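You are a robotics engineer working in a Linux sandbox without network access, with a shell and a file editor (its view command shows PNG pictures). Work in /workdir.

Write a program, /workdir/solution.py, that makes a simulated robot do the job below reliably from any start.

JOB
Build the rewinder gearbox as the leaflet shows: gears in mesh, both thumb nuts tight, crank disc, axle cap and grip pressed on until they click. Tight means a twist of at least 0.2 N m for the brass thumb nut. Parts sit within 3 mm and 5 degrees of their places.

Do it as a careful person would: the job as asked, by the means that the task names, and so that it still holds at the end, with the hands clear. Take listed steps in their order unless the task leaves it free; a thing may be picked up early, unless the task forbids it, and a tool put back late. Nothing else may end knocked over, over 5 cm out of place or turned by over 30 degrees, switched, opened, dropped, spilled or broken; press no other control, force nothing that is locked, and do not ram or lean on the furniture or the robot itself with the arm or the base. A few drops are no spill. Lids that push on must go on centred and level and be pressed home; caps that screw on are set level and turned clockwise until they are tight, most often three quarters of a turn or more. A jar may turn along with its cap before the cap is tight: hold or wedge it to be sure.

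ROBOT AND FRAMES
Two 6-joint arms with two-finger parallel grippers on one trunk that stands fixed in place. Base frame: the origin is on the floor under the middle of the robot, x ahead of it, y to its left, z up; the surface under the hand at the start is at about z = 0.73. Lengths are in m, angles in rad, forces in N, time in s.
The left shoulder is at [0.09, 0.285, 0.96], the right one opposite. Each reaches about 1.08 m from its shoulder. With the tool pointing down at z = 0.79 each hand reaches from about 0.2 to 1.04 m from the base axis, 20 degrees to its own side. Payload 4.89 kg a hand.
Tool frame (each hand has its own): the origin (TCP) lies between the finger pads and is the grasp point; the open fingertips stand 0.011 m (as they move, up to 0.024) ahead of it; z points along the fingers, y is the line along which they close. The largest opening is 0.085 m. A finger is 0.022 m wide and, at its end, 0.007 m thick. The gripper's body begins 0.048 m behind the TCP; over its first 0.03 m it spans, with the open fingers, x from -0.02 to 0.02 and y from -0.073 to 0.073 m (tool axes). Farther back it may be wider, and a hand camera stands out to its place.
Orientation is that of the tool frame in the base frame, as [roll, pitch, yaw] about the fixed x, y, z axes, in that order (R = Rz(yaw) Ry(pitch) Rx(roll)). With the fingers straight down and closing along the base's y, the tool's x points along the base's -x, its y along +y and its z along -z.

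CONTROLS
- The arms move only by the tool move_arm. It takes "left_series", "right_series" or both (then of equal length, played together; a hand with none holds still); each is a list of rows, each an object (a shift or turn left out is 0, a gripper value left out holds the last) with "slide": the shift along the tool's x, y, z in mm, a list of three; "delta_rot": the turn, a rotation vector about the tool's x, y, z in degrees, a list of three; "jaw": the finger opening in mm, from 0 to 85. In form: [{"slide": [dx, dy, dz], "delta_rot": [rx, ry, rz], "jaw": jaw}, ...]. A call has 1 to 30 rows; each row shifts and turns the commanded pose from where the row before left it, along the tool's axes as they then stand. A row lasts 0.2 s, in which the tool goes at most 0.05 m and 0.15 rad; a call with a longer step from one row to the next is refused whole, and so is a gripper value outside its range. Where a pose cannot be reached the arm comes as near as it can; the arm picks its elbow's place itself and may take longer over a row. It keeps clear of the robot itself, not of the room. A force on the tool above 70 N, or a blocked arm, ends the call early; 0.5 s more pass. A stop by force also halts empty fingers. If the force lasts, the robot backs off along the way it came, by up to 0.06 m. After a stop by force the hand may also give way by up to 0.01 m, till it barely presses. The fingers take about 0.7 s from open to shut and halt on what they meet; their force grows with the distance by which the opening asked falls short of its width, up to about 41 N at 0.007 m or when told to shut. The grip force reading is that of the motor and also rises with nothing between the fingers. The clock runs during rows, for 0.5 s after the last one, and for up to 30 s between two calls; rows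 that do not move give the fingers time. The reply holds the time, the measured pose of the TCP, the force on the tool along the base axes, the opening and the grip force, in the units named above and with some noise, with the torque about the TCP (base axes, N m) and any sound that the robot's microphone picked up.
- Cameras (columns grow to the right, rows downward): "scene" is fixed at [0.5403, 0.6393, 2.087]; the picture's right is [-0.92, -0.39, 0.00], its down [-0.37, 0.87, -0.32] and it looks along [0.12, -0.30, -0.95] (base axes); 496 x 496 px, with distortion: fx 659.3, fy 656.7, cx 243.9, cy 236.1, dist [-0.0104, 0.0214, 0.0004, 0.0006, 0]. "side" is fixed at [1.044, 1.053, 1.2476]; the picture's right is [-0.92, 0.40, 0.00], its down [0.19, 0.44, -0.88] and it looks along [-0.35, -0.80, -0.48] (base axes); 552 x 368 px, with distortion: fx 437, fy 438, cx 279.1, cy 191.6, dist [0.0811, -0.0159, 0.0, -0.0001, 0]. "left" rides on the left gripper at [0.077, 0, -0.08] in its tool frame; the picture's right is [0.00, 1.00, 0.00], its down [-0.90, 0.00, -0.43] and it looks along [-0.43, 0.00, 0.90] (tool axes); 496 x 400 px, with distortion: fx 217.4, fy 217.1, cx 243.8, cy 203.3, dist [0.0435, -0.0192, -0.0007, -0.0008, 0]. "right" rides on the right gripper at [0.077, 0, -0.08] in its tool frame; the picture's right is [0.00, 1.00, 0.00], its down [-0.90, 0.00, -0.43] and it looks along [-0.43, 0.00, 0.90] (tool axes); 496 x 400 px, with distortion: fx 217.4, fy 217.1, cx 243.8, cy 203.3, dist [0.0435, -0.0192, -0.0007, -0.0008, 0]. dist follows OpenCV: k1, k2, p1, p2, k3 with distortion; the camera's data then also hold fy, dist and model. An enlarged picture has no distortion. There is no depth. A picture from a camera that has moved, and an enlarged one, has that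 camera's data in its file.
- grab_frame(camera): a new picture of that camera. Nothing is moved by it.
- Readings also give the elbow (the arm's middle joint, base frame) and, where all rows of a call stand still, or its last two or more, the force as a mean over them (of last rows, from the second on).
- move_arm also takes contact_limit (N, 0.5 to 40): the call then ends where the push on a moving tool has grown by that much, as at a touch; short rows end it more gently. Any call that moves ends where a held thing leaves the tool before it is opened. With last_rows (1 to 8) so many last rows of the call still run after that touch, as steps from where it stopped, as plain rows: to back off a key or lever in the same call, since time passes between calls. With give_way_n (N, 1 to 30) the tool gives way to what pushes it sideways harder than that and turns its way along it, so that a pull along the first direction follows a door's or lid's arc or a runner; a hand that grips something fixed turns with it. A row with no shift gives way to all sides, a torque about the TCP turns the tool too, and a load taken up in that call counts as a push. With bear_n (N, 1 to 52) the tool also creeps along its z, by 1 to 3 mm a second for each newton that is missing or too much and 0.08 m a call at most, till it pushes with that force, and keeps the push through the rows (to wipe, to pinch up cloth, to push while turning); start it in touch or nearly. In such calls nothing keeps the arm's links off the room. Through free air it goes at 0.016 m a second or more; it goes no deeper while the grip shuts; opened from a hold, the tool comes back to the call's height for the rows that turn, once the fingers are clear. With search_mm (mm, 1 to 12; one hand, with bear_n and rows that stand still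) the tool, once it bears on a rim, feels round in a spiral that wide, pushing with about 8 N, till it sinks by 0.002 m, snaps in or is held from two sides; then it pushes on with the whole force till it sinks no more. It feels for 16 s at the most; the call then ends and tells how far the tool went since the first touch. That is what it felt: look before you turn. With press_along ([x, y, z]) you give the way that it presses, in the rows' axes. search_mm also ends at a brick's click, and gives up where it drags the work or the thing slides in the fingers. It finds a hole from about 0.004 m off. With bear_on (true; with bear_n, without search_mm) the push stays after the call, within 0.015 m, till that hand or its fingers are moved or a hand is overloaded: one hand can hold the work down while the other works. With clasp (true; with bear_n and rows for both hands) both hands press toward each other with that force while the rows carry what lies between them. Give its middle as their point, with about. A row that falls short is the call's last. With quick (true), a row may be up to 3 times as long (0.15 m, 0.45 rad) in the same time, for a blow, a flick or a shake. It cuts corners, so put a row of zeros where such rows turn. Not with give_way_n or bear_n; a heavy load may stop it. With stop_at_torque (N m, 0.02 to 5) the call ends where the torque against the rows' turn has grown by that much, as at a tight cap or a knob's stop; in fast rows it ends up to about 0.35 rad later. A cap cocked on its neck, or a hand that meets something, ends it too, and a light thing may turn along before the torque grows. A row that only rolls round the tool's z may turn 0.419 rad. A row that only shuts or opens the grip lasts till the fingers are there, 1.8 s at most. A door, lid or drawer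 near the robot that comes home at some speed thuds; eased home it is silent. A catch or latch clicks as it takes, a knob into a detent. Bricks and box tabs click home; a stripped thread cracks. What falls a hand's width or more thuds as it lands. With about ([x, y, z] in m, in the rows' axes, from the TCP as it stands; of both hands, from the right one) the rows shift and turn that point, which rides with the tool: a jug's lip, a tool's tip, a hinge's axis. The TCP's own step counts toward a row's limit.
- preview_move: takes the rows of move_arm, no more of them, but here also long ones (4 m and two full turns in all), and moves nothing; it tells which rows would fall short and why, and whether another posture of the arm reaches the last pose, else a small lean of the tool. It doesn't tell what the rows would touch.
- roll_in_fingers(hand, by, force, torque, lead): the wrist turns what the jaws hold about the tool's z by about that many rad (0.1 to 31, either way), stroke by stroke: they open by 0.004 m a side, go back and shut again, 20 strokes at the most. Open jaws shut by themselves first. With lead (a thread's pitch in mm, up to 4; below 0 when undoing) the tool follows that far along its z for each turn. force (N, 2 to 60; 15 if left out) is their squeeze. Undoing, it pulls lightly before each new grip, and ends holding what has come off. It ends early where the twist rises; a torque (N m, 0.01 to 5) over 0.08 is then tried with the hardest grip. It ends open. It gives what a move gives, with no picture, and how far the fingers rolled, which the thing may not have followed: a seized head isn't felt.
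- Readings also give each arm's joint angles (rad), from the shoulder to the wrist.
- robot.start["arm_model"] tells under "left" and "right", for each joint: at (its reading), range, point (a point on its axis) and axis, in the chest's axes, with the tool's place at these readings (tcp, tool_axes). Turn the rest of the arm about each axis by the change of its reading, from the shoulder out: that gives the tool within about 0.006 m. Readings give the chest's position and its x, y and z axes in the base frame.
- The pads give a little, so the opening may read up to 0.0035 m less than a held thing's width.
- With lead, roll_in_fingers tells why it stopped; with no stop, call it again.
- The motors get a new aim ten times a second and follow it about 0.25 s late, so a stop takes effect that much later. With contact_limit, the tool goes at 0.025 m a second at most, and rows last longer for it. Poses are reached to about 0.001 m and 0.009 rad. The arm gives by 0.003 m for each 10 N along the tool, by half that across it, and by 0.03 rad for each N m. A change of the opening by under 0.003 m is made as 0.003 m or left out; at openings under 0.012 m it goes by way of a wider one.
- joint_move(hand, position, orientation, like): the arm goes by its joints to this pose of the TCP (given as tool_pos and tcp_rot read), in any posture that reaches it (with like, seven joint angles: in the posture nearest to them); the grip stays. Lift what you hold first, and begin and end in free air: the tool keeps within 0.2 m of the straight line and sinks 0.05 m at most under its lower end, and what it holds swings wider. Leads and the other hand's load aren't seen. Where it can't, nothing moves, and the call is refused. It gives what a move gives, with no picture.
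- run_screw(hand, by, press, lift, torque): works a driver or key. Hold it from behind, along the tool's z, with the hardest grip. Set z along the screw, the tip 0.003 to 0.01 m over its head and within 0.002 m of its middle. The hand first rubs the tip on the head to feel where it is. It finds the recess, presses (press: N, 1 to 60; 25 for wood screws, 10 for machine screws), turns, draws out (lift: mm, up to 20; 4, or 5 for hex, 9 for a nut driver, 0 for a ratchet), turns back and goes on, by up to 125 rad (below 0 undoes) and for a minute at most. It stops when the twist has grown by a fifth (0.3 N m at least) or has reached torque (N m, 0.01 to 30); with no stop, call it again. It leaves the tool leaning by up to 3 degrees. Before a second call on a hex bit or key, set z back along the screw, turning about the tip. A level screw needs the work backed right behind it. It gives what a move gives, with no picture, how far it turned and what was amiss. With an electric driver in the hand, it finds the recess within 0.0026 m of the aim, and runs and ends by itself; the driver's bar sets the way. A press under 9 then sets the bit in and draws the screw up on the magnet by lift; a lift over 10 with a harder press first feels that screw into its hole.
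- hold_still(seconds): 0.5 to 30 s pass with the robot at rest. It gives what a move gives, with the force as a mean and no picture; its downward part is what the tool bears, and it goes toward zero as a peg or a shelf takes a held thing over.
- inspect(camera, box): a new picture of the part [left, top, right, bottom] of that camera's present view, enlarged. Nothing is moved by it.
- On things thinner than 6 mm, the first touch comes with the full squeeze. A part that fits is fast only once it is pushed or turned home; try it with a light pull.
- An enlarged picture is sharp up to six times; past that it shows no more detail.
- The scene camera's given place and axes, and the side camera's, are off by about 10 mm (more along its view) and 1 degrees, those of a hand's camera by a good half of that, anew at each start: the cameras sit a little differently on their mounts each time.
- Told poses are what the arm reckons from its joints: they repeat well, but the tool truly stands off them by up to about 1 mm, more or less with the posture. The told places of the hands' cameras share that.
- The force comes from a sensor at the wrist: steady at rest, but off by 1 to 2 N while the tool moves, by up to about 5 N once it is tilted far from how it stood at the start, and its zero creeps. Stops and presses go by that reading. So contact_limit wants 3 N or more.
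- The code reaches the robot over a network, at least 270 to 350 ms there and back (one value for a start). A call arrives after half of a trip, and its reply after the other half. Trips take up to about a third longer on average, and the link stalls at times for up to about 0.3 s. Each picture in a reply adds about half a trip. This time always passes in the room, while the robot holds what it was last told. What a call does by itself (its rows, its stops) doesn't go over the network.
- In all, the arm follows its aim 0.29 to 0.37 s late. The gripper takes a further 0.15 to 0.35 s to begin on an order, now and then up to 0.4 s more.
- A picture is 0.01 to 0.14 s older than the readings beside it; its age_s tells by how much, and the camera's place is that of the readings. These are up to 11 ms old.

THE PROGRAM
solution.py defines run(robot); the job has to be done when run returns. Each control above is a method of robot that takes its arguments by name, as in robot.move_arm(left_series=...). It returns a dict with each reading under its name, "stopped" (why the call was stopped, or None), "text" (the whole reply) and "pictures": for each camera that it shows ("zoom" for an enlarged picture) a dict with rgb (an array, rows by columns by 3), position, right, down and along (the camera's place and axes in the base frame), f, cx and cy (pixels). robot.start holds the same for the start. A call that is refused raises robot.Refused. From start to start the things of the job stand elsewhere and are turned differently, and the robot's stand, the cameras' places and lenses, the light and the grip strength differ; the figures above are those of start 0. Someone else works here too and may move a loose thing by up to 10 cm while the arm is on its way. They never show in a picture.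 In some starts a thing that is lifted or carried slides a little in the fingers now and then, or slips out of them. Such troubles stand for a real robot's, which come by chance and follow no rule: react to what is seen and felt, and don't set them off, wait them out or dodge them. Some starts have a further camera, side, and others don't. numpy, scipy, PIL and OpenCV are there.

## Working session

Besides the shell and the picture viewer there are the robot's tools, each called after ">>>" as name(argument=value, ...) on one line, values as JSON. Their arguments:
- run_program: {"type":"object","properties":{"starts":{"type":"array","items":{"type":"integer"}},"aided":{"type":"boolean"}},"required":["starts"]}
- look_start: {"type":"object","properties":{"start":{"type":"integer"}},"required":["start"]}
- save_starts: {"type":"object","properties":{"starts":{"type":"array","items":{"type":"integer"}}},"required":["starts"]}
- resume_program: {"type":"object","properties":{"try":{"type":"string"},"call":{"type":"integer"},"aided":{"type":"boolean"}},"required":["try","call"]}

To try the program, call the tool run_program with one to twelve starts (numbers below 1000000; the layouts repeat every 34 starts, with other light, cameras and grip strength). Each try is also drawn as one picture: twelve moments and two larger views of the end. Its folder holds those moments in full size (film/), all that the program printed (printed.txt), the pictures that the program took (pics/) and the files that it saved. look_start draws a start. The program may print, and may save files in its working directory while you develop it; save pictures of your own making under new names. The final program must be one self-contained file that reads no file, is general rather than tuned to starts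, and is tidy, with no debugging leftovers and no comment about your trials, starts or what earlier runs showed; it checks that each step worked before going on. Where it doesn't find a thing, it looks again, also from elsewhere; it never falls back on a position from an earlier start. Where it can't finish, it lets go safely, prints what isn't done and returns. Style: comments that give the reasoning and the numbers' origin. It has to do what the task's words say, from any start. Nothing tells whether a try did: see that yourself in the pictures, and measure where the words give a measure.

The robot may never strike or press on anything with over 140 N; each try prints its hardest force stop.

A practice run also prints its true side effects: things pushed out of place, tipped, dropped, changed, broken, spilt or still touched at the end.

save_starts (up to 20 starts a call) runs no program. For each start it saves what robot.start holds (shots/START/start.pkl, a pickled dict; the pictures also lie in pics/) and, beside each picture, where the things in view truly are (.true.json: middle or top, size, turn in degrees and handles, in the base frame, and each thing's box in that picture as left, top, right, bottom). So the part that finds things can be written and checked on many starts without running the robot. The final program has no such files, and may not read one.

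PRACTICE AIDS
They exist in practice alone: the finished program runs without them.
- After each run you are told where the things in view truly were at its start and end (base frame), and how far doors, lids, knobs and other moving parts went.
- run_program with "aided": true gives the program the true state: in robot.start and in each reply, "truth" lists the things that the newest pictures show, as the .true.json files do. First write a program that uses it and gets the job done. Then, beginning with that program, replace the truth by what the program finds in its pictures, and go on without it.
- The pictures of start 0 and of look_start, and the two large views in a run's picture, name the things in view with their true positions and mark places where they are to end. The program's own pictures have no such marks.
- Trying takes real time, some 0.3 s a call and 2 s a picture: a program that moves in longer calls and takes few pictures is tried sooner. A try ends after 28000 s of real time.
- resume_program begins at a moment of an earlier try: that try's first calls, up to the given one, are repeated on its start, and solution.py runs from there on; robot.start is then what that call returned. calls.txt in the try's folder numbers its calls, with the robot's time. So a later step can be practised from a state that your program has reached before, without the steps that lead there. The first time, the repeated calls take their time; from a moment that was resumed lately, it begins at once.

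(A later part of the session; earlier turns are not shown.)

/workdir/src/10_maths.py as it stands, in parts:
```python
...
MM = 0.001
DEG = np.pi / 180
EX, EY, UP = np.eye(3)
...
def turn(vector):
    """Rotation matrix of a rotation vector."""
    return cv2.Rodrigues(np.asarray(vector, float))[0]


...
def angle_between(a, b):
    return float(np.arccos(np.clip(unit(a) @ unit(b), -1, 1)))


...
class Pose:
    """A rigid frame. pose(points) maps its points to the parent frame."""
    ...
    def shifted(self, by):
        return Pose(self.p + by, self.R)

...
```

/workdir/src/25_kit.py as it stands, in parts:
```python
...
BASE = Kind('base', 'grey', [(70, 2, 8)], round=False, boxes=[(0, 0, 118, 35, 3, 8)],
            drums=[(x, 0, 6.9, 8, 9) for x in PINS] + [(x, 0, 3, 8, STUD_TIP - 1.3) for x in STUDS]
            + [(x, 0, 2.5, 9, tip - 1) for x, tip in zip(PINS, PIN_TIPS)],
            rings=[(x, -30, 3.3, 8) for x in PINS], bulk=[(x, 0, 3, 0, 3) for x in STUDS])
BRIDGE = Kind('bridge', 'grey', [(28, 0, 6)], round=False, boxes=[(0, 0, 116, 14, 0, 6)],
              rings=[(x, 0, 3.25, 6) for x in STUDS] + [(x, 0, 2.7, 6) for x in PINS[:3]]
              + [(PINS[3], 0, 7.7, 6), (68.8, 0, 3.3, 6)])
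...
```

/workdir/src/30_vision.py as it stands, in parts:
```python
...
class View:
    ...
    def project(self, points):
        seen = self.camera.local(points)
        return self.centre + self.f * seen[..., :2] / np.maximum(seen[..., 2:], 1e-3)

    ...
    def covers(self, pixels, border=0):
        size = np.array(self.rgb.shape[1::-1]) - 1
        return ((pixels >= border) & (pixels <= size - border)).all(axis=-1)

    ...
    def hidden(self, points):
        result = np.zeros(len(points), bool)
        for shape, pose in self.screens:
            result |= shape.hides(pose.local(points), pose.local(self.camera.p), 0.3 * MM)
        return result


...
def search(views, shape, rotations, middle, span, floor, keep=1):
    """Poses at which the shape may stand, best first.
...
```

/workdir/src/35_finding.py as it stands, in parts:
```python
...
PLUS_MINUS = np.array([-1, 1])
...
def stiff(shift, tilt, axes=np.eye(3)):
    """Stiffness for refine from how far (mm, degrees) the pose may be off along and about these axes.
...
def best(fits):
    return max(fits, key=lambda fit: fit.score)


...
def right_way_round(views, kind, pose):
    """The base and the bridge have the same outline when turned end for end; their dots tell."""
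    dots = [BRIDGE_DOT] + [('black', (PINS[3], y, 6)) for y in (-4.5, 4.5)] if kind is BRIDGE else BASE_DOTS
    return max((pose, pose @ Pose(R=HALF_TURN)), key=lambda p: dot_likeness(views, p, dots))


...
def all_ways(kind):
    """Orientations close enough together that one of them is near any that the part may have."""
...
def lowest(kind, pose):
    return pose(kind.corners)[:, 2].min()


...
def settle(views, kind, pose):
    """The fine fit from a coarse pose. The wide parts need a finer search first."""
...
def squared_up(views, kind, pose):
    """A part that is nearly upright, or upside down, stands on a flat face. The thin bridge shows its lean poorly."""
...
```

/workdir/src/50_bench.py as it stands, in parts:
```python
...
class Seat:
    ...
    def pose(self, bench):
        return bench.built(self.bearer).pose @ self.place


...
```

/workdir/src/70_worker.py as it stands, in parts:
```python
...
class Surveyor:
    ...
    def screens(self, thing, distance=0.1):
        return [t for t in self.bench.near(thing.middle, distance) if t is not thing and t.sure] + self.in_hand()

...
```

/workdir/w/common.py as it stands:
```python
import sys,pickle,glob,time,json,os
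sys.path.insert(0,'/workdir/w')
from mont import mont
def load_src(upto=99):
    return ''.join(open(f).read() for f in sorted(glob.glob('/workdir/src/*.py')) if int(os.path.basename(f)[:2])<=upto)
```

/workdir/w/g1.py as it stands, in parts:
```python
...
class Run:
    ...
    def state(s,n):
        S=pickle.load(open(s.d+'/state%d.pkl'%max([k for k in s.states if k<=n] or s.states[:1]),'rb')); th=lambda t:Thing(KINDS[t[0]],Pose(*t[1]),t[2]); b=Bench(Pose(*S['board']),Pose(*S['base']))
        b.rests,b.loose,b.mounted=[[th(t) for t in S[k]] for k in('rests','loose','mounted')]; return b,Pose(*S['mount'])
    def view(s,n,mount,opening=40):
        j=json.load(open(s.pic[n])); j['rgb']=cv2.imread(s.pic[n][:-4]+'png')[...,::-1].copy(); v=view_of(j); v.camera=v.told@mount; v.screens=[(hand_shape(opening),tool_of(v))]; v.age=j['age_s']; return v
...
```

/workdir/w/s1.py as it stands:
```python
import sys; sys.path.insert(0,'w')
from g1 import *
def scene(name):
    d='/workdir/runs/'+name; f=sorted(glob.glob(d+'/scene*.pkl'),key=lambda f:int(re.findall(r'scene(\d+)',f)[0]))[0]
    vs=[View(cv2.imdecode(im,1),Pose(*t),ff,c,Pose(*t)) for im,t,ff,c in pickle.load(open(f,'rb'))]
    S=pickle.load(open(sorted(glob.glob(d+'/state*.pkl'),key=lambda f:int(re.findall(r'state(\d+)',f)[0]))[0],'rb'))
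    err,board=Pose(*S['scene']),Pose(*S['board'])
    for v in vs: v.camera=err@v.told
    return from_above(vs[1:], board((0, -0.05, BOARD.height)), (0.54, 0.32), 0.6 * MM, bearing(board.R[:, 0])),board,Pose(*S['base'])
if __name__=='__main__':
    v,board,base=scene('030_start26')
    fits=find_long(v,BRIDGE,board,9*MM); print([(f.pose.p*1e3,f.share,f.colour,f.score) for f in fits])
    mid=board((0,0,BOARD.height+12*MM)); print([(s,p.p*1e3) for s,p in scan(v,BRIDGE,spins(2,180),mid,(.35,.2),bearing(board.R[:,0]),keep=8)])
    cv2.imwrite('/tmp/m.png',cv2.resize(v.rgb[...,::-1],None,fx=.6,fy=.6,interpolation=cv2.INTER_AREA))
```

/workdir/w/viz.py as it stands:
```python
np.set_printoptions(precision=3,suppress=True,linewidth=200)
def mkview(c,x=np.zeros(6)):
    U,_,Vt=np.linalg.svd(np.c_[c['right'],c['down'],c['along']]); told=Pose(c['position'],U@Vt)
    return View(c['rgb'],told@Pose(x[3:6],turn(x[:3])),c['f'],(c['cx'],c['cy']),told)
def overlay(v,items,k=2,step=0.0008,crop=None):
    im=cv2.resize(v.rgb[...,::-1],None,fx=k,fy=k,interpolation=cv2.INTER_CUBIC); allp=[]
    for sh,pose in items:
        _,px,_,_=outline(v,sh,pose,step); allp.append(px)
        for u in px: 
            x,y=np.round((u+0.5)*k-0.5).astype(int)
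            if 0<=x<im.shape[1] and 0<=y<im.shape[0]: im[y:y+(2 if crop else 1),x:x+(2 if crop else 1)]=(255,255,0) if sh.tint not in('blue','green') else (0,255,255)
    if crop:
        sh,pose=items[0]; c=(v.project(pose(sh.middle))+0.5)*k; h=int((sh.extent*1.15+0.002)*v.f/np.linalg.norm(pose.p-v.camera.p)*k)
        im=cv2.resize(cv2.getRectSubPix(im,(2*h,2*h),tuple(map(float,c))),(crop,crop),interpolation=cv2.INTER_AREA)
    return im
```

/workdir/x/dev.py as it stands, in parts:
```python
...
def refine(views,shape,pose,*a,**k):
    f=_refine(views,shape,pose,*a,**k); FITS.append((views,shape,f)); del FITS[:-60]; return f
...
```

View /tmp/m.png

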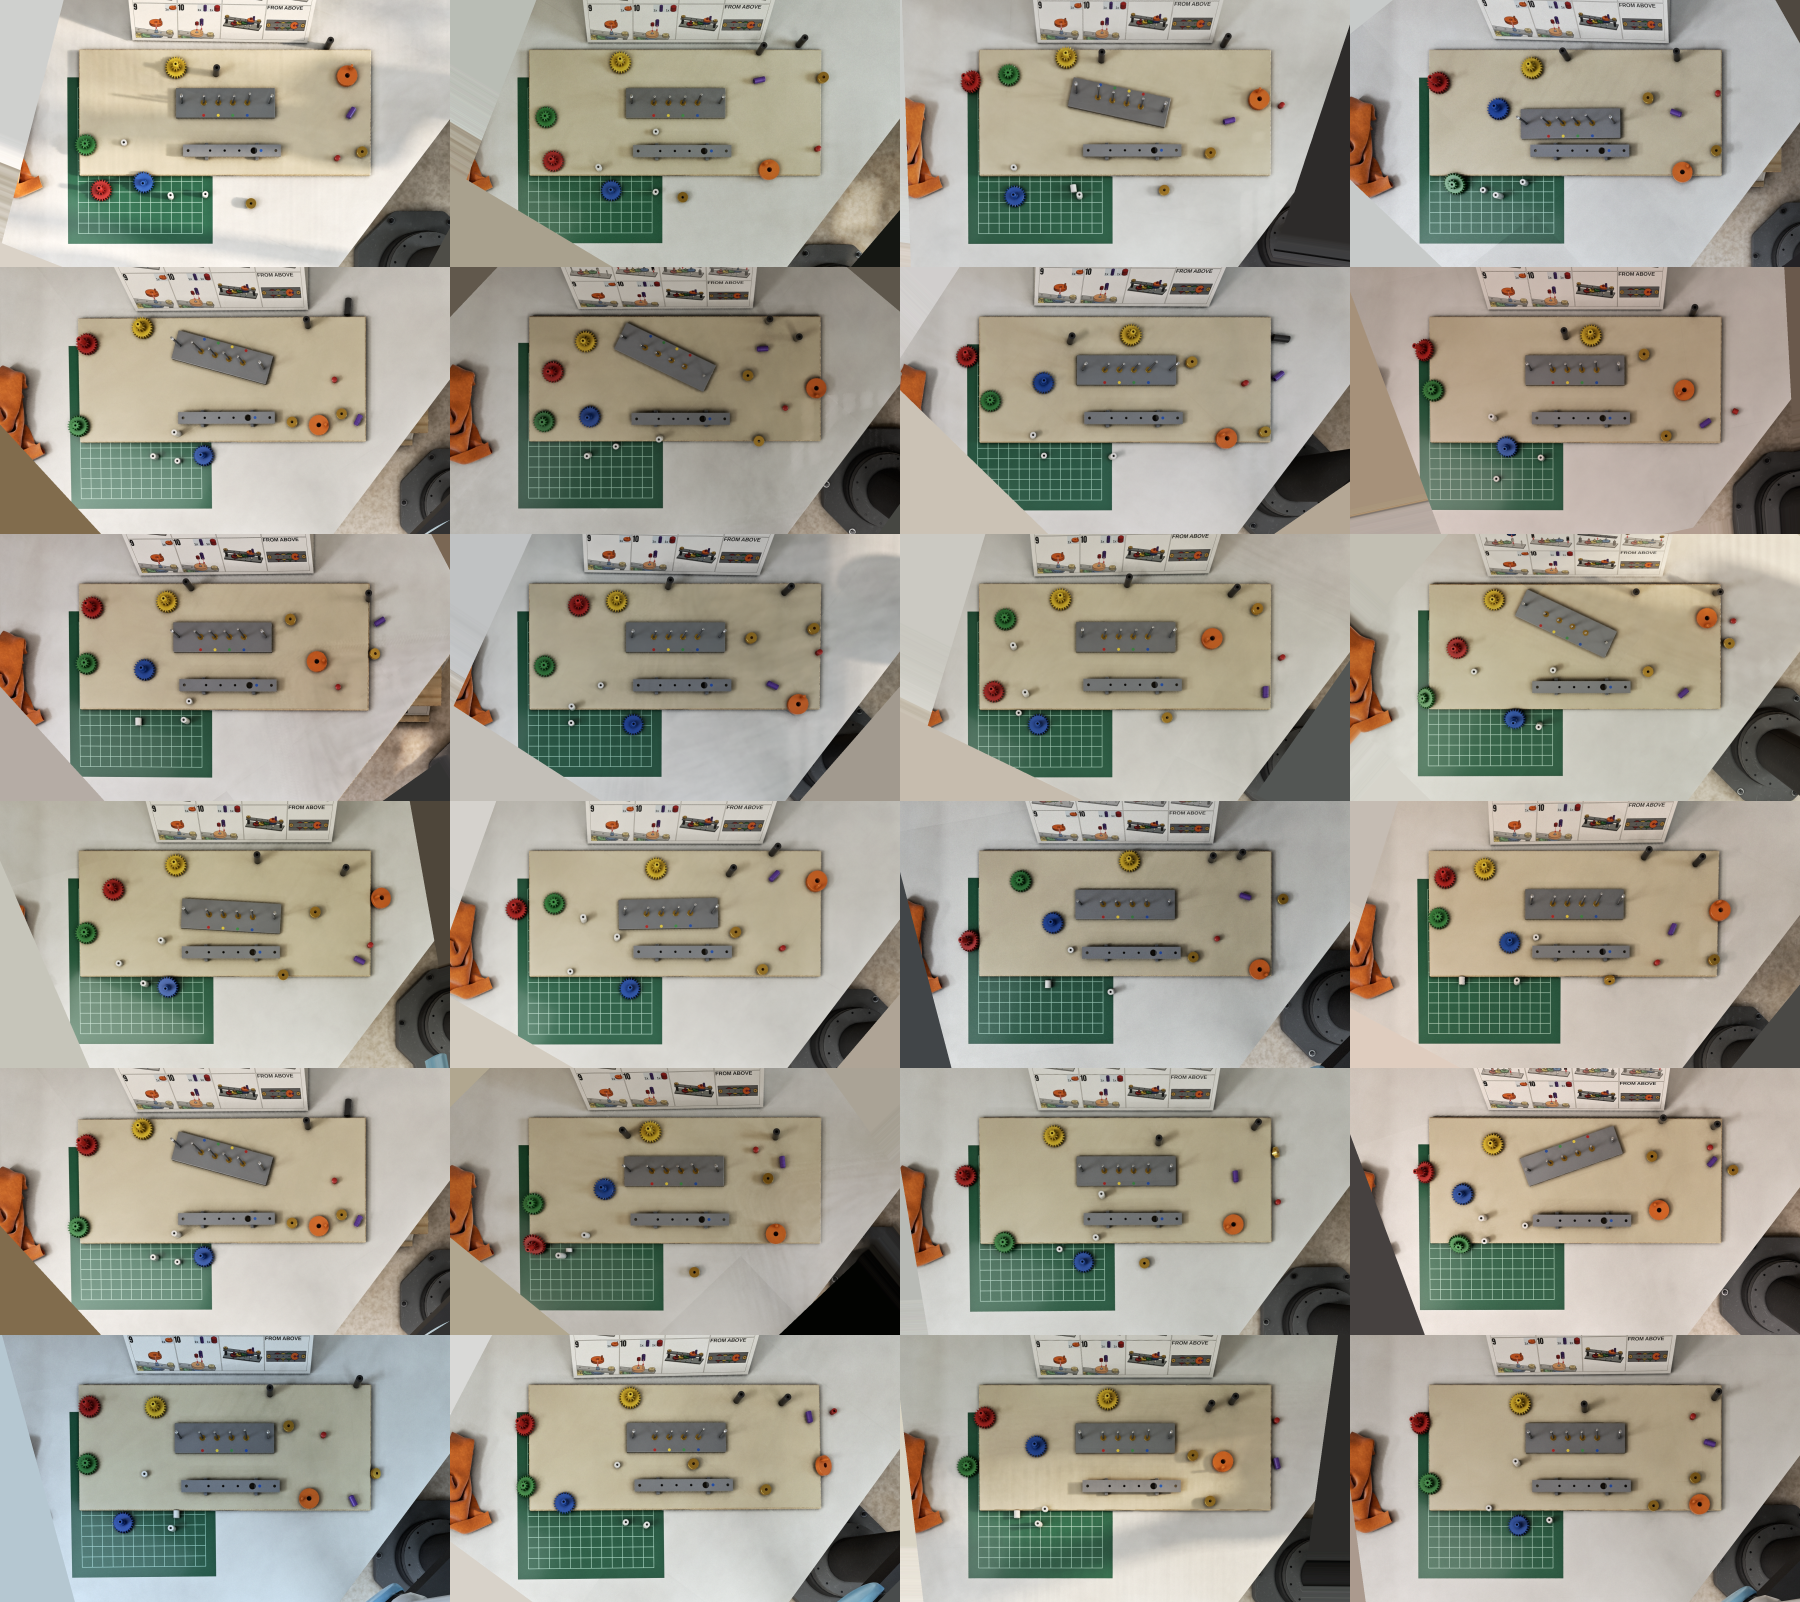

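```bash
cd /workdir && cat src/60_eye.py src/40_arm.py
```

```text
# ---------------------------------------------------------------------------
# The hand's camera
# ---------------------------------------------------------------------------

def view_of(picture):
    left, _, right = np.linalg.svd(np.c_[picture['right'], picture['down'], picture['along']])
    told = Pose(picture['position'], left @ right)
    return View(picture['rgb'], told, picture['f'], (picture['cx'], picture['cy']), told)


def tool_of(view):
    """The tool's pose when the view was taken. It is steadier than the tool's own readings."""
    return view.told @ HAND_CAMERA.inverse()


class Eye:
    # Places for a part in the tool's frame: clear of the fingers, and some 45 degrees apart.
    STANDS = np.array([(-45, 0, 75), (85, 75, 75), (85, -75, 75), (20, 0, 65),
                       (-50, 0, 125), (85, 95, 125), (85, -95, 125), (60, 0, 125)]) * MM

    def __init__(self, robot, arm):
        self.robot, self.arm = robot, arm
        self.lens = view_of(robot.start['pictures']['left'])
        self.lens.camera = Pose()
        self.mount = Pose()

    def camera(self, tool):
        return tool @ HAND_CAMERA @ self.mount

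    def pixels(self, tool, points):
        return self.lens.project(self.camera(tool).local(points))

    def zoom(self, points, margin, screens=()):
        """An enlarged picture of the points and a margin around them."""
        around = (np.reshape(points, (-1, 1, 3)) + margin * np.vstack([np.eye(3), -np.eye(3)])).reshape(-1, 3)
        full = np.array(self.lens.rgb.shape[1::-1], float)
        pixels = np.clip(self.pixels(self.arm.aim, around), 0, full)
        size = full * np.clip((np.ptp(pixels, axis=0) / full).max(), 1 / 6, 1)     # sharp up to six times
        corner = np.clip((pixels.min(axis=0) + pixels.max(axis=0) - size) / 2, 0, full - size)
        view = view_of(self.robot.inspect(camera='left', box=np.r_[corner, corner + size].tolist())['pictures']['zoom'])
        view.camera = view.told @ self.mount
        view.screens = [(hand_shape(round(self.arm.opening / MM)), tool_of(view))]
        view.screens += [(thing.kind, thing.pose) for thing in screens]
        return view

    def viewpoint(self, bench, thing, earlier):
        """A free tool pose with a clear view of the thing, from another side than the earlier rays."""
        point, here, options = thing.middle, self.arm.aim, []
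        outward = level(bearing(point - SHOULDER) + np.pi / 2)
        for lean, heading, stand in itertools.product((0, 0.3, 0.6, 0.85), np.arange(8) * np.pi / 4, self.STANDS):
            R = pointing(tilt_and_heading(here.R)[1] + heading, -outward * lean)
            tool = Pose(point - R @ stand, R)
            at = Posture(tool)
            if at.possible(0.01):
                ray = self.camera(tool).p - point
                fresh = min([angle_between(ray, other) for other in earlier] + [45 * DEG])
                cost = (5 * np.linalg.norm(tool.p - here.p) + abs(at.roll - Posture(here).roll) + 2 * lean
                        + 25 * np.linalg.norm(ray) + 6 * max(angle_between(ray, UP) - 45 * DEG, 0) - 8 * fresh)
                options.append((cost, tool))
        others = [t for t in bench.near(point, 0.12) if t is not thing]
        samples = point + np.vstack([circle(0, 0, min(thing.kind.extent, 0.03), z, 8)[0] for z in (0, 0.01)])
        found = None
        for cost, tool in sorted(options, key=lambda o: o[0]):
            if found and cost > found[0]:
                break
            eye = self.camera(tool).p
            screens = [(t.kind, t.pose) for t in others] + [(hand_shape(round(self.arm.opening / MM)), tool)]
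            hidden = np.any([shape.hides(pose.local(samples), pose.local(eye), 0) for shape, pose in screens], axis=0)
            cost += 8 * (hidden | ~self.lens.covers(self.pixels(tool, samples), 20)).mean()
            if (not found or cost < found[0]) and bench.room(tool, self.arm.opening) > 15 * MM:
                found = (cost, tool)
        if not found:
            raise Trouble(f'no place to look at the {thing.kind.name} from')
        return found[1]


# ---------------------------------------------------------------------------
# The arm: its reach, the room that the hand takes, and its moves
# ---------------------------------------------------------------------------

class Trouble(Exception):
    """A move or a look did not work out; the caller looks again and makes a new try."""


SHOULDER = np.array([0.06, 0.42, 0.96])   # the left arm's first axis (arm_model), at chest height
DOWNWARD = np.diag([-1.0, 1, -1])         # fingers down, the hand's camera toward the base's -x
# The hand's camera as the robot tells it, in the tool's frame, and its lens.
HAND_CAMERA = Pose(np.array([76.8, 0, -79.55]) * MM, turn(-EY * 25.5 * DEG) @ turn(UP * np.pi / 2))
OPEN = 85 * MM
STRETCH = 0.812                           # a little under the 0.817 m of the straight arm


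def pointing(heading, tilt=(0, 0, 0)):
    """Tool axes: pointing down with the camera opposite to heading, then tilted (rotation vector)."""
    return turn(tilt) @ turn(UP * heading) @ DOWNWARD


def tilt_and_heading(R):
    tilt = swing(-UP, R[:, 2])
    return turn_vector(tilt), bearing(-(tilt.T @ R)[:, 0])


class Posture:
    """The left arm's wrist for a tool pose. The three link lengths are those of arm_model."""

    def __init__(self, tool):
        self.wrist = tool.p - 0.242 * tool.axis
        out = self.wrist - SHOULDER
        self.azimuth = bearing(out) + np.arcsin(min(0.134 / np.hypot(*out[:2]), 1))
        across = level(self.azimuth + np.pi / 2)
        link = unit(np.cross(tool.axis, across))
        self.bend = self.wrist - 0.1 * link
        self.forearm = self.bend + 0.134 * across
        self.stretch = np.linalg.norm(self.forearm - SHOULDER)
        self.roll = np.arctan2(np.cross(link, tool.R[:, 0]) @ tool.axis, -tool.R[:, 0] @ link)
        self.inward = -tool.axis @ level(self.azimuth)

    def possible(self, spare=0.0):
        """The last joint turns 3.05 rad either way."""
        return (0.24 + spare < self.stretch < STRETCH - spare and abs(self.roll) < 2.9 - 20 * spare
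                and self.inward < 0.6)


def blend(start, end, step, turn_step):
    """Poses after start up to end, on a straight line, turning the way the wrist allows."""
    (tilt0, heading0), (tilt1, heading1) = tilt_and_heading(start.R), tilt_and_heading(end.R)
    a, b = Posture(start), Posture(end)
    allowed = b.roll - a.roll + b.azimuth - a.azimuth
    sweep = allowed + wrap(heading1 - heading0 - allowed)
    count = max(np.linalg.norm(end.p - start.p) / step, (abs(sweep) + np.linalg.norm(tilt1 - tilt0)) / turn_step)
    return [Pose(start.p + s * (end.p - start.p), pointing(heading0 + s * sweep, tilt0 + s * (tilt1 - tilt0)))
            for s in np.linspace(0, 1, int(count) + 2)[1:]]


def fingertip(opening):
    """How far the tips stand ahead of the TCP: they swing on links 57 mm long."""
    return np.sqrt((57.15 * MM) ** 2 - (opening / 2 - 5.3 * MM) ** 2) - 32.4 * MM


@functools.lru_cache(maxsize=None)
def hand_shape(opening_mm):
    """Body, pads, their backs and the knuckles, in the tool's frame."""
    gap, tip = opening_mm / 2, fingertip(opening_mm * MM) / MM
    boxes = [(0, 0, 21, 73, -80, -48), (0, 0, 38, 42, -150, -80), (-45, 0, 13, 14, -122, -81)]
    for side in (-1, 1):
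        boxes += [(0, side * (gap + 3.6), 11, 3.6, tip - 37.5, tip),
                  (0, side * (gap + 10), 8, 3.5, tip - 45, tip - 5),
                  (0, side * (gap + 16), 20, 16, -48, tip - 36)]
    return Shape('black', boxes=boxes)


@functools.lru_cache(maxsize=None)
def hand_balls(opening_mm):
    """Centres and radii of balls that cover the hand: fine on the fingers, coarse farther back."""
    centres, radii = [], []
    camera_and_bracket = np.array([(86, 0, 19, 16, -116, -77), (52, 0, 18, 12, -125, -95)]) * MM
    for x, y, a, b, z0, z1 in [*hand_shape(opening_mm).boxes, *camera_and_bracket]:
        step = 3.7 * MM if a < 12 * MM else 9 * MM if z1 > -0.079 else 16 * MM
        low, high = np.array([x - a, y - b, z0]), np.array([x + a, y + b, z1])
        axes = [np.linspace(p, q, int(np.ceil((q - p) / step)) + 1) for p, q in zip(low, high)]
        grid = np.array(np.meshgrid(*axes)).reshape(3, -1).T
        skin = grid[(np.isclose(grid, low) | np.isclose(grid, high)).any(axis=1)]
        centres.append(skin)
        radii.append(np.full(len(skin), 0.0 if a < 12 * MM else 0.4 * step))
    return np.vstack(centres), np.concatenate(radii)


def arm_balls(tool, opening):
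    """Balls (base frame) that cover the hand, the wrist and the end of the forearm."""
    centres, radii = hand_balls(round(opening / MM))
    at = Posture(tool)
    joints = [tool.p - 0.16 * tool.axis, at.wrist, at.bend, at.forearm, 0.7 * at.forearm + 0.3 * SHOULDER]
    links = np.vstack([np.linspace(a, b, 5) for a, b in zip(joints, joints[1:])])
    return np.vstack([tool(centres), links]), np.concatenate([radii, np.full(len(links), 0.062)])


class Arm:
    """Moves by poses. The controls take steps from the commanded pose, so that is kept as aim."""

    def __init__(self, robot, side):
        self.robot, self.side = robot, side
        self.heard = ''
        self.read(robot.start)
        self.aim = self.pose

    def read(self, reply):
        turned = Rotation.from_euler('xyz', reply[f'{self.side}_tcp_rot']).as_matrix()
        self.pose = Pose(reply[f'{self.side}_tool_pos'], turned)
        self.force = np.array(reply[f'{self.side}_wrist_force'])
        self.moment = np.array(reply[f'{self.side}_moment'])
        self.opening = reply[f'{self.side}_width']
        self.stopped = reply['stopped']
        self.heard += ''.join(line for line in reply['text'].splitlines() if line.startswith('heard'))

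    def play(self, path, jaw=None, **options):
        """One row for each pose. Returns whether all of them ran."""
        for first in range(0, len(path), 30):
            rows = []
            for pose in path[first:first + 30]:
                rows.append({'slide': (self.aim.local(pose.p) / MM).tolist(),
                             'delta_rot': (turn_vector(self.aim.R.T @ pose.R) / DEG).tolist()})
                self.aim = pose
            if jaw is not None:
                rows[0]['jaw'] = float(np.clip(jaw / MM, 0, 85))
            self.read(self.robot.move_arm(**{f'{self.side}_series': rows}, **options))
            if self.stopped or 'bear_n' in options:
                self.aim = self.pose
            if self.stopped:
                return False
        return True

    def move(self, *goals, jaw=None, step=0.04):
        """Through free air, by way of each goal. A row may be 0.05 m and 0.15 rad long."""
        path = []
        for goal in goals:
            # The arm lags its aim; a row at rest keeps it from cutting the corner.
            path += blend(path[-1] if path else self.aim, goal, step, 0.135) + [goal]
        if not self.play(path, jaw):
            raise Trouble(self.stopped)
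        # The arm is good to 1 mm and 0.009 rad. What the readings differ by beyond
        # that is an error of the kept aim; below it, it is mostly the joints' play.
        off, askew = self.pose.p - self.aim.p, turn_vector(self.pose.R @ self.aim.R.T)
        miss = max(np.linalg.norm(off) / (1.3 * MM), np.linalg.norm(askew) / 0.012)
        share = 1.0 if miss > 1 else 0.25
        self.aim = Pose(self.aim.p + share * off, turn(share * askew) @ self.aim.R)
        return miss

    def go(self, *goals, **how):
        """Like move, but makes sure that the last goal is reached."""
        if self.move(*goals, **how) > 1 and self.move(goals[-1], **how) > 1 and self.move(goals[-1], **how) > 2.5:
            raise Trouble('the arm does not get there')

    def feel(self, shift, limit, step=3 * MM):
        """Go straight by shift, or till the push has grown by limit. Returns the way left to go."""
        start, length = self.aim, np.linalg.norm(shift)
        path = [start.shifted(s * shift) for s in np.linspace(0, 1, int(length / step) + 2)[1:]]
        if self.play(path, contact_limit=limit):
            return 0.0
        if 'as much as was asked' not in self.stopped:
            raise Trouble(self.stopped)
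        # After a touch the commanded pose stays on the line, as far along as the tool got.
        gone = (self.pose.p - start.p) @ unit(shift)
        self.aim = start.shifted(gone * unit(shift))
        return max(length - gone, 0.01 * MM)

    def set_jaw(self, opening):
        self.play([self.aim], jaw=opening)

    def roll(self, by, lead, torque):
        """Turn what is between the fingers clockwise, by that angle or up to the torque. They end open."""
        self.read(self.robot.roll_in_fingers(hand=self.side, by=by, lead=lead, torque=torque))
        self.aim = self.pose

    def rest(self):
        self.read(self.robot.hold_still(seconds=1))
        self.aim = self.pose
```

```bash
cd /workdir && ls shots | wc -l && cat > w/s5.py <<'EOF'
import sys; sys.path.insert(0,'w')
from s1 import *
def col(v,P):
    u=v.project(P); ok=v.covers(u)&~v.hidden(P); u=np.round(u[ok]).astype(int); return np.median(v.rgb[u[:,1],u[:,0]],axis=0),ok.sum()
g=np.array([(x,y,0.012) for x in np.linspace(-.33,.33,60) for y in np.linspace(-.13,.13,24)])
for d in sorted(glob.glob('runs/02[6]_*')+glob.glob('runs/030_*')):
    name=os.path.basename(d)
    r=Run(name); b,m=r.state(0); ns=sorted(r.pic)
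    w=r.view(ns[0],Pose()); px=w.rgb[100:400,100:400].reshape(-1,3).astype(float); lum=px.sum(1); 
    wp=np.median(px[(lum>np.percentile(lum,60))&(px.max(1)<250)],axis=0)
    v,board,base=scene(name); c,_=col(v,board(g))
    out=[]
    for n in ns[17:29:3]:
        h=r.view(n,m,85); h.screens.append((BASE,b.base.pose)); c2,k=col(h,b.board.pose(g)); out.append((c2[1],c2[0]/c2[1],c2[2]/c2[1],k))
    print(name,'wp',wp/wp[1],'board/wp',(c/wp)/(c/wp)[1],' hand',' | '.join('%.0f %.2f %.2f (%d)'%o for o in out))
EOF
python3 w/s5.py
```

```text
34
026_start0 wp [1.03 1.   0.96] board/wp [1.03 1.   0.89]  hand 156 1.01 0.88 (553) | 157 1.01 0.88 (364) | 161 1.01 0.88 (388) | 155 1.02 0.88 (356)
026_start1 wp [0.99 1.   0.96] board/wp [1.04 1.   0.86]  hand 154 1.06 0.81 (459) | 164 1.06 0.81 (316) | 166 1.06 0.81 (366) | 147 1.07 0.80 (390)
026_start11 wp [1.01 1.   0.97] board/wp [1.05 1.   0.88]  hand 165 1.07 0.82 (613) | 169 1.07 0.83 (448) | 161 1.07 0.82 (356) | 152 1.07 0.83 (274)
026_start16 wp [0.99 1.   1.01] board/wp [1.06 1.   0.88]  hand 178 1.13 0.83 (514) | 192 1.14 0.84 (306) | 194 1.14 0.84 (258) | 186 1.13 0.84 (215)
026_start2 wp [1.02 1.   0.97] board/wp [1.04 1.   0.86]  hand 163 1.13 0.83 (535) | 172 1.13 0.83 (416) | 162 1.13 0.83 (323) | 188 1.12 0.83 (299)
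026_start20 wp [1.02 1.   0.96] board/wp [1.08 1.   0.84]  hand 127 1.11 0.78 (628) | 146 1.11 0.79 (434) | 135 1.11 0.79 (327) | 137 1.11 0.78 (297)
026_start24 wp [1.02 1.   0.98] board/wp [1.05 1.   0.87]  hand 125 1.05 0.82 (577) | 131 1.05 0.82 (422) | 130 1.05 0.83 (379) | 124 1.07 0.84 (279)
026_start3 wp [1.08 1.   0.95] board/wp [1.05 1.   0.87]  hand 155 1.07 0.85 (590) | 153 1.09 0.86 (384) | 156 1.08 0.86 (388) | 157 1.09 0.86 (340)
026_start5 wp [1.03 1.   0.98] board/wp [1.07 1.   0.84]  hand 163 1.12 0.83 (540) | 138 1.12 0.82 (375) | 148 1.11 0.83 (366) | 160 1.12 0.83 (297)
026_start6 wp [1.01 1.   0.99] board/wp [1.05 1.   0.85]  hand 152 1.06 0.83 (504) | 160 1.06 0.82 (381) | 167 1.06 0.84 (372) | 154 1.06 0.83 (304)
026_start8 wp [1.02 1.   0.95] board/wp [1.05 1.   0.86]  hand 167 1.07 0.83 (569) | 165 1.07 0.82 (389) | 148 1.07 0.83 (369) | 169 1.07 0.83 (298)
026_start9 wp [1.02 1.   0.94] board/wp [1.07 1.   0.86]  hand 149 1.07 0.84 (543) | 159 1.08 0.84 (415) | 174 1.07 0.83 (318) | 155 1.06 0.83 (290)
030_start10 wp [1.01 1.   0.95] board/wp [1.05 1.   0.85]  hand 180 1.06 0.81 (631) | 158 1.06 0.80 (408) | 161 1.06 0.80 (377) | 180 1.06 0.81 (264)
030_start12 wp [1.01 1.   0.97] board/wp [1.04 1.   0.87]  hand 162 1.08 0.86 (585) | 160 1.09 0.85 (403) | 169 1.09 0.86 (383) | 170 1.09 0.86 (306)
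030_start18 wp [0.99 1.   0.99] board/wp [1.07 1.   0.86]  hand 149 1.06 0.89 (599) | 130 1.07 0.88 (418) | 145 1.06 0.87 (402) | 138 1.07 0.88 (341)
030_start19 wp [1.07 1.   0.94] board/wp [1.04 1.   0.87]  hand 180 1.03 0.85 (470) | 175 1.03 0.85 (376) | 169 1.04 0.85 (399) | 154 1.03 0.84 (344)
030_start2 wp [1.02 1.   0.97] board/wp [1.05 1.   0.86]  hand 163 1.12 0.83 (536) | 173 1.13 0.83 (412) | 162 1.13 0.83 (323) | 188 1.12 0.83 (300)
030_start21 wp [1.02 1.   0.95] board/wp [1.05 1.   0.86]  hand 180 1.10 0.80 (575) | 169 1.10 0.80 (395) | 178 1.10 0.81 (386) | 169 1.11 0.80 (322)
030_start22 wp [1.   1.   0.97] board/wp [1.06 1.   0.86]  hand 151 1.03 0.85 (499) | 153 1.03 0.84 (355) | 149 1.03 0.85 (403) | 152 1.03 0.85 (372)
030_start23 wp [1.05 1.   0.96] board/wp [1.06 1.   0.86]  hand 169 1.09 0.83 (370) | 163 1.10 0.83 (257) | 160 1.10 0.83 (276) | 160 1.09 0.82 (372)
030_start26 wp [0.92 1.   1.04] board/wp [1.07 1.   0.87]  hand 165 1.08 0.86 (579) | 153 1.09 0.86 (396) | 139 1.09 0.86 (383) | 154 1.09 0.86 (323)
030_start27 wp [1.   1.   0.98] board/wp [1.06 1.   0.87]  hand 157 1.13 0.81 (569) | 148 1.14 0.80 (384) | 138 1.14 0.80 (370) | 142 1.13 0.80 (300)
030_start4 wp [1.02 1.   0.91] board/wp [1.06 1.   0.91]  hand 169 1.04 0.84 (513) | 169 1.04 0.83 (385) | 163 1.04 0.83 (399) | 174 1.04 0.86 (354)
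030_start7 wp [1.03 1.   0.96] board/wp [1.06 1.   0.86]  hand 169 1.06 0.82 (559) | 158 1.07 0.82 (389) | 159 1.06 0.82 (395) | 160 1.07 0.83 (339)
```

```bash
cd /workdir && grep -h "examine bridge" runs/02[6-9]_*/log.txt runs/030_*/log.txt | cut -c1-110; grep -n -B2 -A6 "no way" runs/030_start27/log.txt | cut -c1-150; echo; grep -h -A1 "pick short" runs/030_*/log.txt | grep -v "^--" | cut -c1-140 | head -5;  grep -H "shifted in" runs/030_*/log.txt | cut -c1-140
```

```text
49 92s examine bridge sure 0.80/0.81 [708.93 330.34 753.38] tilt 0 low 20.4
48 88s examine bridge sure 0.84/0.64 [815.31 152.86 753.87] tilt 0 low 20.9
48 86s examine bridge sure 0.70/0.76 [638.39 401.11 753.79] tilt 0 low 20.8
49 90s examine bridge sure 0.71/0.66 [708.83 330.17 754.4 ] tilt 0 low 21.4
379 800s examine bridge GONE 0.17/0.67 [850.07 217.37 744.78] tilt 0 low 11.8
420 878s examine bridge sure 0.45/0.61 [851.18 218.32 748.86] tilt 0 low 15.9
428 898s examine bridge sure 0.48/0.76 [851.47 218.26 748.78] tilt 0 low 15.8
49 87s examine bridge sure 0.80/0.66 [673.57 365.38 753.74] tilt 0 low 20.7
50 94s examine bridge sure 0.84/0.73 [743.71 294.4  754.52] tilt 0 low 21.5
491 997s examine bridge sure 0.51/0.62 [874.56 367.71 750.16] tilt 0 low 17.2
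66 133s examine bridge sure 0.62/0.81 [637.22 472.21 753.56] tilt 0 low 20.6
49 87s examine bridge sure 0.82/0.78 [709.37 400.44 753.08] tilt 0 low 20.1
48 86s examine bridge sure 0.76/0.76 [708.86 400.23 753.79] tilt 0 low 20.8
50 91s examine bridge sure 0.82/0.79 [638.34 400.65 753.82] tilt 0 low 20.8
435 842s examine bridge sure 0.78/0.75 [738.73 501.65 745.2 ] tilt 0 low 12.2
48 89s examine bridge sure 0.83/0.73 [672.9  435.61 753.39] tilt 0 low 20.4
50 91s examine bridge sure 0.54/0.75 [746.26 296.15 753.37] tilt 0 low 20.4
48 86s examine bridge sure 0.74/0.74 [709.7  471.94 753.15] tilt 0 low 20.2
49 86s examine bridge sure 0.75/0.75 [709.67 400.84 754.06] tilt 0 low 21.1
48 86s examine bridge sure 0.80/0.77 [674.38 435.98 753.71] tilt 0 low 20.7
50 93s examine bridge sure 0.86/0.77 [708.97 330.04 753.86] tilt 0 low 20.9
49 87s examine bridge sure 0.82/0.66 [673.62 365.01 753.62] tilt 0 low 20.6
48 88s examine bridge sure 0.55/0.64 [638.14 400.61 754.55] tilt 0 low 21.6
50 93s examine bridge sure 0.83/0.87 [744.17 294.35 753.95] tilt 0 low 20.9
48 86s examine bridge sure 0.53/0.72 [744.25 294.57 755.75] tilt 13 low 19.6
406 825s examine bridge sure 0.82/0.77 [752.96 286.37 754.79] tilt 0 low 21.8
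83 182s examine bridge GONE 0.24/0.80 [909.29 303.88 737.77] tilt 0 low 4.8
606 1409s examine bridge GONE 0.36/0.73 [924.23 318.63 726.69] tilt 0 low -6.3
614 1426s examine bridge GONE 0.32/0.76 [911.75 304.44 734.91] tilt 0 low 1.9
622 1444s examine bridge GONE 0.36/0.69 [934.32 327.77 727.65] tilt 0 low -5.3
642 1493s examine bridge sure 0.80/0.78 [643.03 406.26 755.45] tilt 0 low 22.5
58 111s examine bridge sure 0.49/0.66 [637.6  403.01 749.57] tilt 13 low 12.8
421 859s examine bridge sure 0.56/0.65 [640.45 403.04 754.86] tilt 0 low 21.9
76 155s examine bridge sure 0.70/0.65 [674.04 365.28 752.98] tilt 0 low 20.0
48 90s examine bridge sure 0.73/0.78 [638.24 399.71 753.68] tilt 0 low 20.7
162-401 829s set down [599.14 191.96 748.83] tilt 0
163-405 833s examine thumb nut sure 0.74/0.95 [598.84 192.29 749.9 ] tilt 0 low 13.5
164:405 833s TROUBLE in step no way to take the bridge
165-407 841s recovered, load False
166-411 844s   base True 0.68 3 [0.24 0.1  0.53] [ 0.07  0.04 -0.01]
167-416 851s   base True 0.62 3 [-0.13 -0.43 -0.32] [-0.1  -0.06 -0.04]
168-417 851s seat bridge False 0.19/0.06 [ 0.04 -0.03  1.7 ] tilt 0.4
169-421 859s examine bridge sure 0.56/0.65 [640.45 403.04 754.86] tilt 0 low 21.9
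170-424 868s   feel 40.0 left 0.0 dF [-0.5 -0.2  0.8]

203 445s pick short spacer False 0.10 shift [0.8  0.1  0.01] tilt 0 lean 0 w 9.0/19.6 None
211 478s examine short spacer GONE 0.39/0.79 [693.74 544.16 734.93] tilt 85 low -2.4
291 717s pick short spacer True 0.81 shift [ 0.4   0.14 -0.01] tilt 0 lean 0 w 14.0/14.1 [-0.14 -0.   27.75]
295 722s   base True 0.78 3 [-0.21  0.1  -0.12] [0.02 0.03 0.06]
149 343s pick short spacer True 0.77 shift [ 0.38 -0.1   0.01] tilt 0 lean 0 w 14.0/14.0 [ 0.09  0.   27.73]
runs/030_start2/log.txt:158 360s TROUBLE in step the short spacer has shifted in the fingers
```

```bash
cd /workdir && cat > w/b1.py <<'EOF'
import sys; sys.path.insert(0,'w')
from g1 import *
import time
from multiprocessing import Pool
def cases():
    for d in sorted(glob.glob('runs/02[6]_*')+glob.glob('runs/030_*')):
        name=os.path.basename(d); r=Run(name)
        for l in r.log:
            if 'examine bridge sure' in l:
                n=int(l.split()[0]); mid=np.array(re.findall(r'\[(.*?)\]',l)[0].split(),float)*MM
                yield name,n,mid,l
LEVEL=stiff((9,9,9),(0.01,0.01,9))
def one(c):
    name,n,mid,l=c; r=Run(name); b,m=r.state(n); ns=[k for k in sorted(r.pic) if k<=n][-2:]
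    views=[r.view(k,m,85) for k in ns]
    for v in views: v.screens+=[(BASE,b.base.pose)]
    floor=(b.table-3*MM,b.top+11*MM); out=[]
    for trial in range(2):
        middle=mid+np.random.default_rng(trial).uniform(-4,4,3)*MM
        poses=search(views,BRIDGE,all_ways(BRIDGE),middle,22*MM,floor,keep=4)
        def fin(f): return squared_up(views,BRIDGE,right_way_round(views,BRIDGE,f.pose))
        old=fin(best(settle(views,BRIDGE,p) for p in poses))
        new=[]
        for p in poses[:2]:
            p=search(views,BRIDGE,[turn(UP*a*DEG)@p.R for a in np.arange(-2,2.1,.5)],p(BRIDGE.middle),6*MM,lowest(BRIDGE,p)+PLUS_MINUS*6*MM)[0]
            p=right_way_round(views,BRIDGE,p)
            new+=[refine(views,BRIDGE,p.shifted(UP*dz*MM),(4,2.5,1.5,.8,.5,.3),LEVEL) for dz in(-3,0,3)]
        new=fin(best(new))
        new2=fin(best(refine(views,BRIDGE,right_way_round(views,BRIDGE,p).shifted(UP*dz*MM),(4,2.5,1.5,.8,.5,.3),LEVEL) for p in poses for dz in (-3,0,3)))
        out.append(' '.join('%.2f z%.1f t%.0f |'%(f.share,(lowest(BRIDGE,f.pose)-b.top)*1e3,angle_between(f.pose.axis,UP)/DEG) for f in(old,new,new2)))
    return name,n,l.split()[5],out
with Pool(4) as p:
    for o in p.map(one,list(cases())): print(*o)
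EOF
nproc; time python3 w/b1.py
```

```text
2
026_start0 49 0.80/0.81 ['0.79 z9.4 t0 | 0.79 z9.4 t0 | 0.80 z9.4 t0 |', '0.80 z9.4 t0 | 0.79 z9.4 t0 | 0.79 z9.4 t0 |']
026_start1 48 0.84/0.64 ['0.84 z9.6 t0 | 0.84 z9.6 t0 | 0.84 z9.6 t0 |', '0.84 z9.6 t0 | 0.84 z9.6 t0 | 0.84 z9.6 t0 |']
026_start11 48 0.70/0.76 ['0.70 z9.4 t0 | 0.70 z9.4 t0 | 0.70 z9.4 t0 |', '0.41 z11.6 t0 | 0.70 z9.4 t0 | 0.70 z9.4 t0 |']
026_start16 49 0.71/0.66 ['0.70 z9.9 t0 | 0.71 z9.8 t0 | 0.71 z9.8 t0 |', '0.71 z9.8 t0 | 0.71 z9.8 t0 | 0.71 z9.8 t0 |']
026_start16 420 0.45/0.61 ['0.27 z3.8 t0 | 0.44 z3.6 t0 | 0.44 z3.8 t0 |', '0.30 z4.5 t0 | 0.43 z4.6 t0 | 0.45 z2.1 t0 |']
026_start16 428 0.48/0.76 ['0.39 z3.8 t0 | 0.50 z6.0 t0 | 0.50 z6.2 t0 |', '0.48 z4.3 t0 | 0.50 z5.9 t0 | 0.49 z4.6 t0 |']
026_start2 49 0.80/0.66 ['0.80 z9.6 t0 | 0.79 z9.6 t0 | 0.79 z9.6 t0 |', '0.80 z9.6 t0 | 0.79 z9.6 t0 | 0.79 z9.6 t0 |']
026_start20 50 0.84/0.73 ['0.84 z10.1 t0 | 0.84 z10.1 t0 | 0.84 z10.1 t0 |', '0.84 z10.1 t0 | 0.84 z10.1 t0 | 0.84 z10.1 t0 |']
026_start20 491 0.51/0.62 ['0.50 z5.8 t0 | 0.51 z5.2 t0 | 0.51 z5.2 t0 |', '0.50 z5.8 t0 | 0.51 z5.5 t0 | 0.51 z5.3 t0 |']
026_start24 66 0.62/0.81 ['0.62 z9.8 t0 | 0.62 z9.8 t0 | 0.62 z9.8 t0 |', '0.62 z9.7 t0 | 0.62 z9.8 t0 | 0.62 z9.8 t0 |']
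026_start3 49 0.82/0.78 ['0.83 z9.4 t0 | 0.82 z9.4 t0 | 0.82 z9.4 t0 |', '0.39 z12.0 t0 | 0.82 z9.4 t0 | 0.82 z9.4 t0 |']
026_start5 48 0.76/0.76 ['0.76 z9.6 t0 | 0.76 z9.6 t0 | 0.76 z9.6 t0 |', '0.76 z9.6 t0 | 0.76 z9.6 t0 | 0.76 z9.6 t0 |']
026_start6 50 0.82/0.79 ['0.82 z9.8 t0 | 0.82 z9.8 t0 | 0.82 z9.8 t0 |', '0.55 z9.8 t0 | 0.82 z9.8 t0 | 0.82 z9.8 t0 |']
026_start6 435 0.78/0.75 ['0.78 z1.1 t0 | 0.78 z1.1 t0 | 0.78 z1.1 t0 |', '0.78 z1.1 t0 | 0.78 z1.1 t0 | 0.78 z1.1 t0 |']
026_start8 48 0.83/0.73 ['0.83 z9.7 t0 | 0.83 z9.7 t0 | 0.83 z9.7 t0 |', '0.83 z9.7 t0 | 0.83 z9.7 t0 | 0.83 z9.7 t0 |']
026_start9 50 0.54/0.75 ['0.53 z9.7 t0 | 0.80 z9.7 t0 | 0.80 z9.7 t0 |', '0.80 z9.7 t0 | 0.80 z9.7 t0 | 0.80 z9.7 t0 |']
030_start10 48 0.74/0.74 ['0.46 z9.2 t0 | 0.74 z9.2 t0 | 0.74 z9.2 t0 |', '0.74 z9.2 t0 | 0.74 z9.2 t0 | 0.74 z9.2 t0 |']
030_start12 49 0.75/0.75 ['0.48 z9.5 t0 | 0.75 z9.5 t0 | 0.75 z9.5 t0 |', '0.45 z9.3 t16 | 0.75 z9.5 t0 | 0.75 z9.5 t0 |']
030_start18 48 0.80/0.77 ['0.38 z12.8 t0 | 0.80 z9.5 t0 | 0.80 z9.5 t0 |', '0.45 z9.1 t16 | 0.80 z9.5 t0 | 0.80 z9.5 t0 |']
030_start19 50 0.86/0.77 ['0.62 z9.6 t0 | 0.86 z9.6 t0 | 0.86 z9.6 t0 |', '0.86 z9.6 t0 | 0.86 z9.6 t0 | 0.86 z9.6 t0 |']
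030_start2 49 0.82/0.66 ['0.82 z9.6 t0 | 0.82 z9.6 t0 | 0.82 z9.6 t0 |', '0.82 z9.6 t0 | 0.82 z9.6 t0 | 0.82 z9.6 t0 |']
030_start21 48 0.55/0.64 ['0.54 z9.4 t0 | 0.77 z9.5 t0 | 0.77 z9.5 t0 |', '0.77 z9.5 t0 | 0.77 z9.5 t0 | 0.77 z9.5 t0 |']
030_start22 50 0.83/0.87 ['0.83 z9.7 t0 | 0.83 z9.7 t0 | 0.83 z9.7 t0 |', '0.83 z9.7 t0 | 0.83 z9.7 t0 | 0.83 z9.7 t0 |']
030_start23 48 0.53/0.72 ['0.79 z9.3 t0 | 0.81 z9.3 t0 | 0.81 z9.3 t0 |', '0.81 z9.3 t0 | 0.81 z9.3 t0 | 0.81 z9.3 t0 |']
030_start23 406 0.82/0.77 ['0.82 z9.8 t0 | 0.82 z9.8 t0 | 0.82 z9.8 t0 |', '0.82 z9.8 t0 | 0.82 z9.8 t0 | 0.82 z9.8 t0 |']
030_start26 642 0.80/0.78 ['0.54 z10.0 t0 | 0.74 z10.0 t0 | 0.74 z10.0 t0 |', '0.74 z10.0 t0 | 0.74 z10.0 t0 | 0.74 z10.0 t0 |']
030_start27 58 0.49/0.66 ['0.46 z8.8 t0 | 0.67 z8.8 t0 | 0.46 z8.7 t0 |', '0.45 z7.4 t13 | 0.67 z8.8 t0 | 0.67 z8.8 t0 |']
030_start27 421 0.56/0.65 ['0.71 z9.4 t0 | 0.71 z9.4 t0 | 0.71 z9.4 t0 |', '0.71 z9.4 t0 | 0.71 z9.4 t0 | 0.71 z9.4 t0 |']
030_start4 76 0.70/0.65 ['0.70 z9.0 t0 | 0.70 z9.1 t0 | 0.70 z9.1 t0 |', '0.49 z8.9 t0 | 0.70 z9.1 t0 | 0.70 z9.1 t0 |']
030_start7 48 0.73/0.78 ['0.50 z9.6 t0 | 0.73 z9.5 t0 | 0.73 z9.5 t0 |', '0.73 z9.5 t0 | 0.73 z9.5 t0 | 0.73 z9.5 t0 |']
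real	1m4.311s
user	2m3.194s
sys	0m1.319s
```

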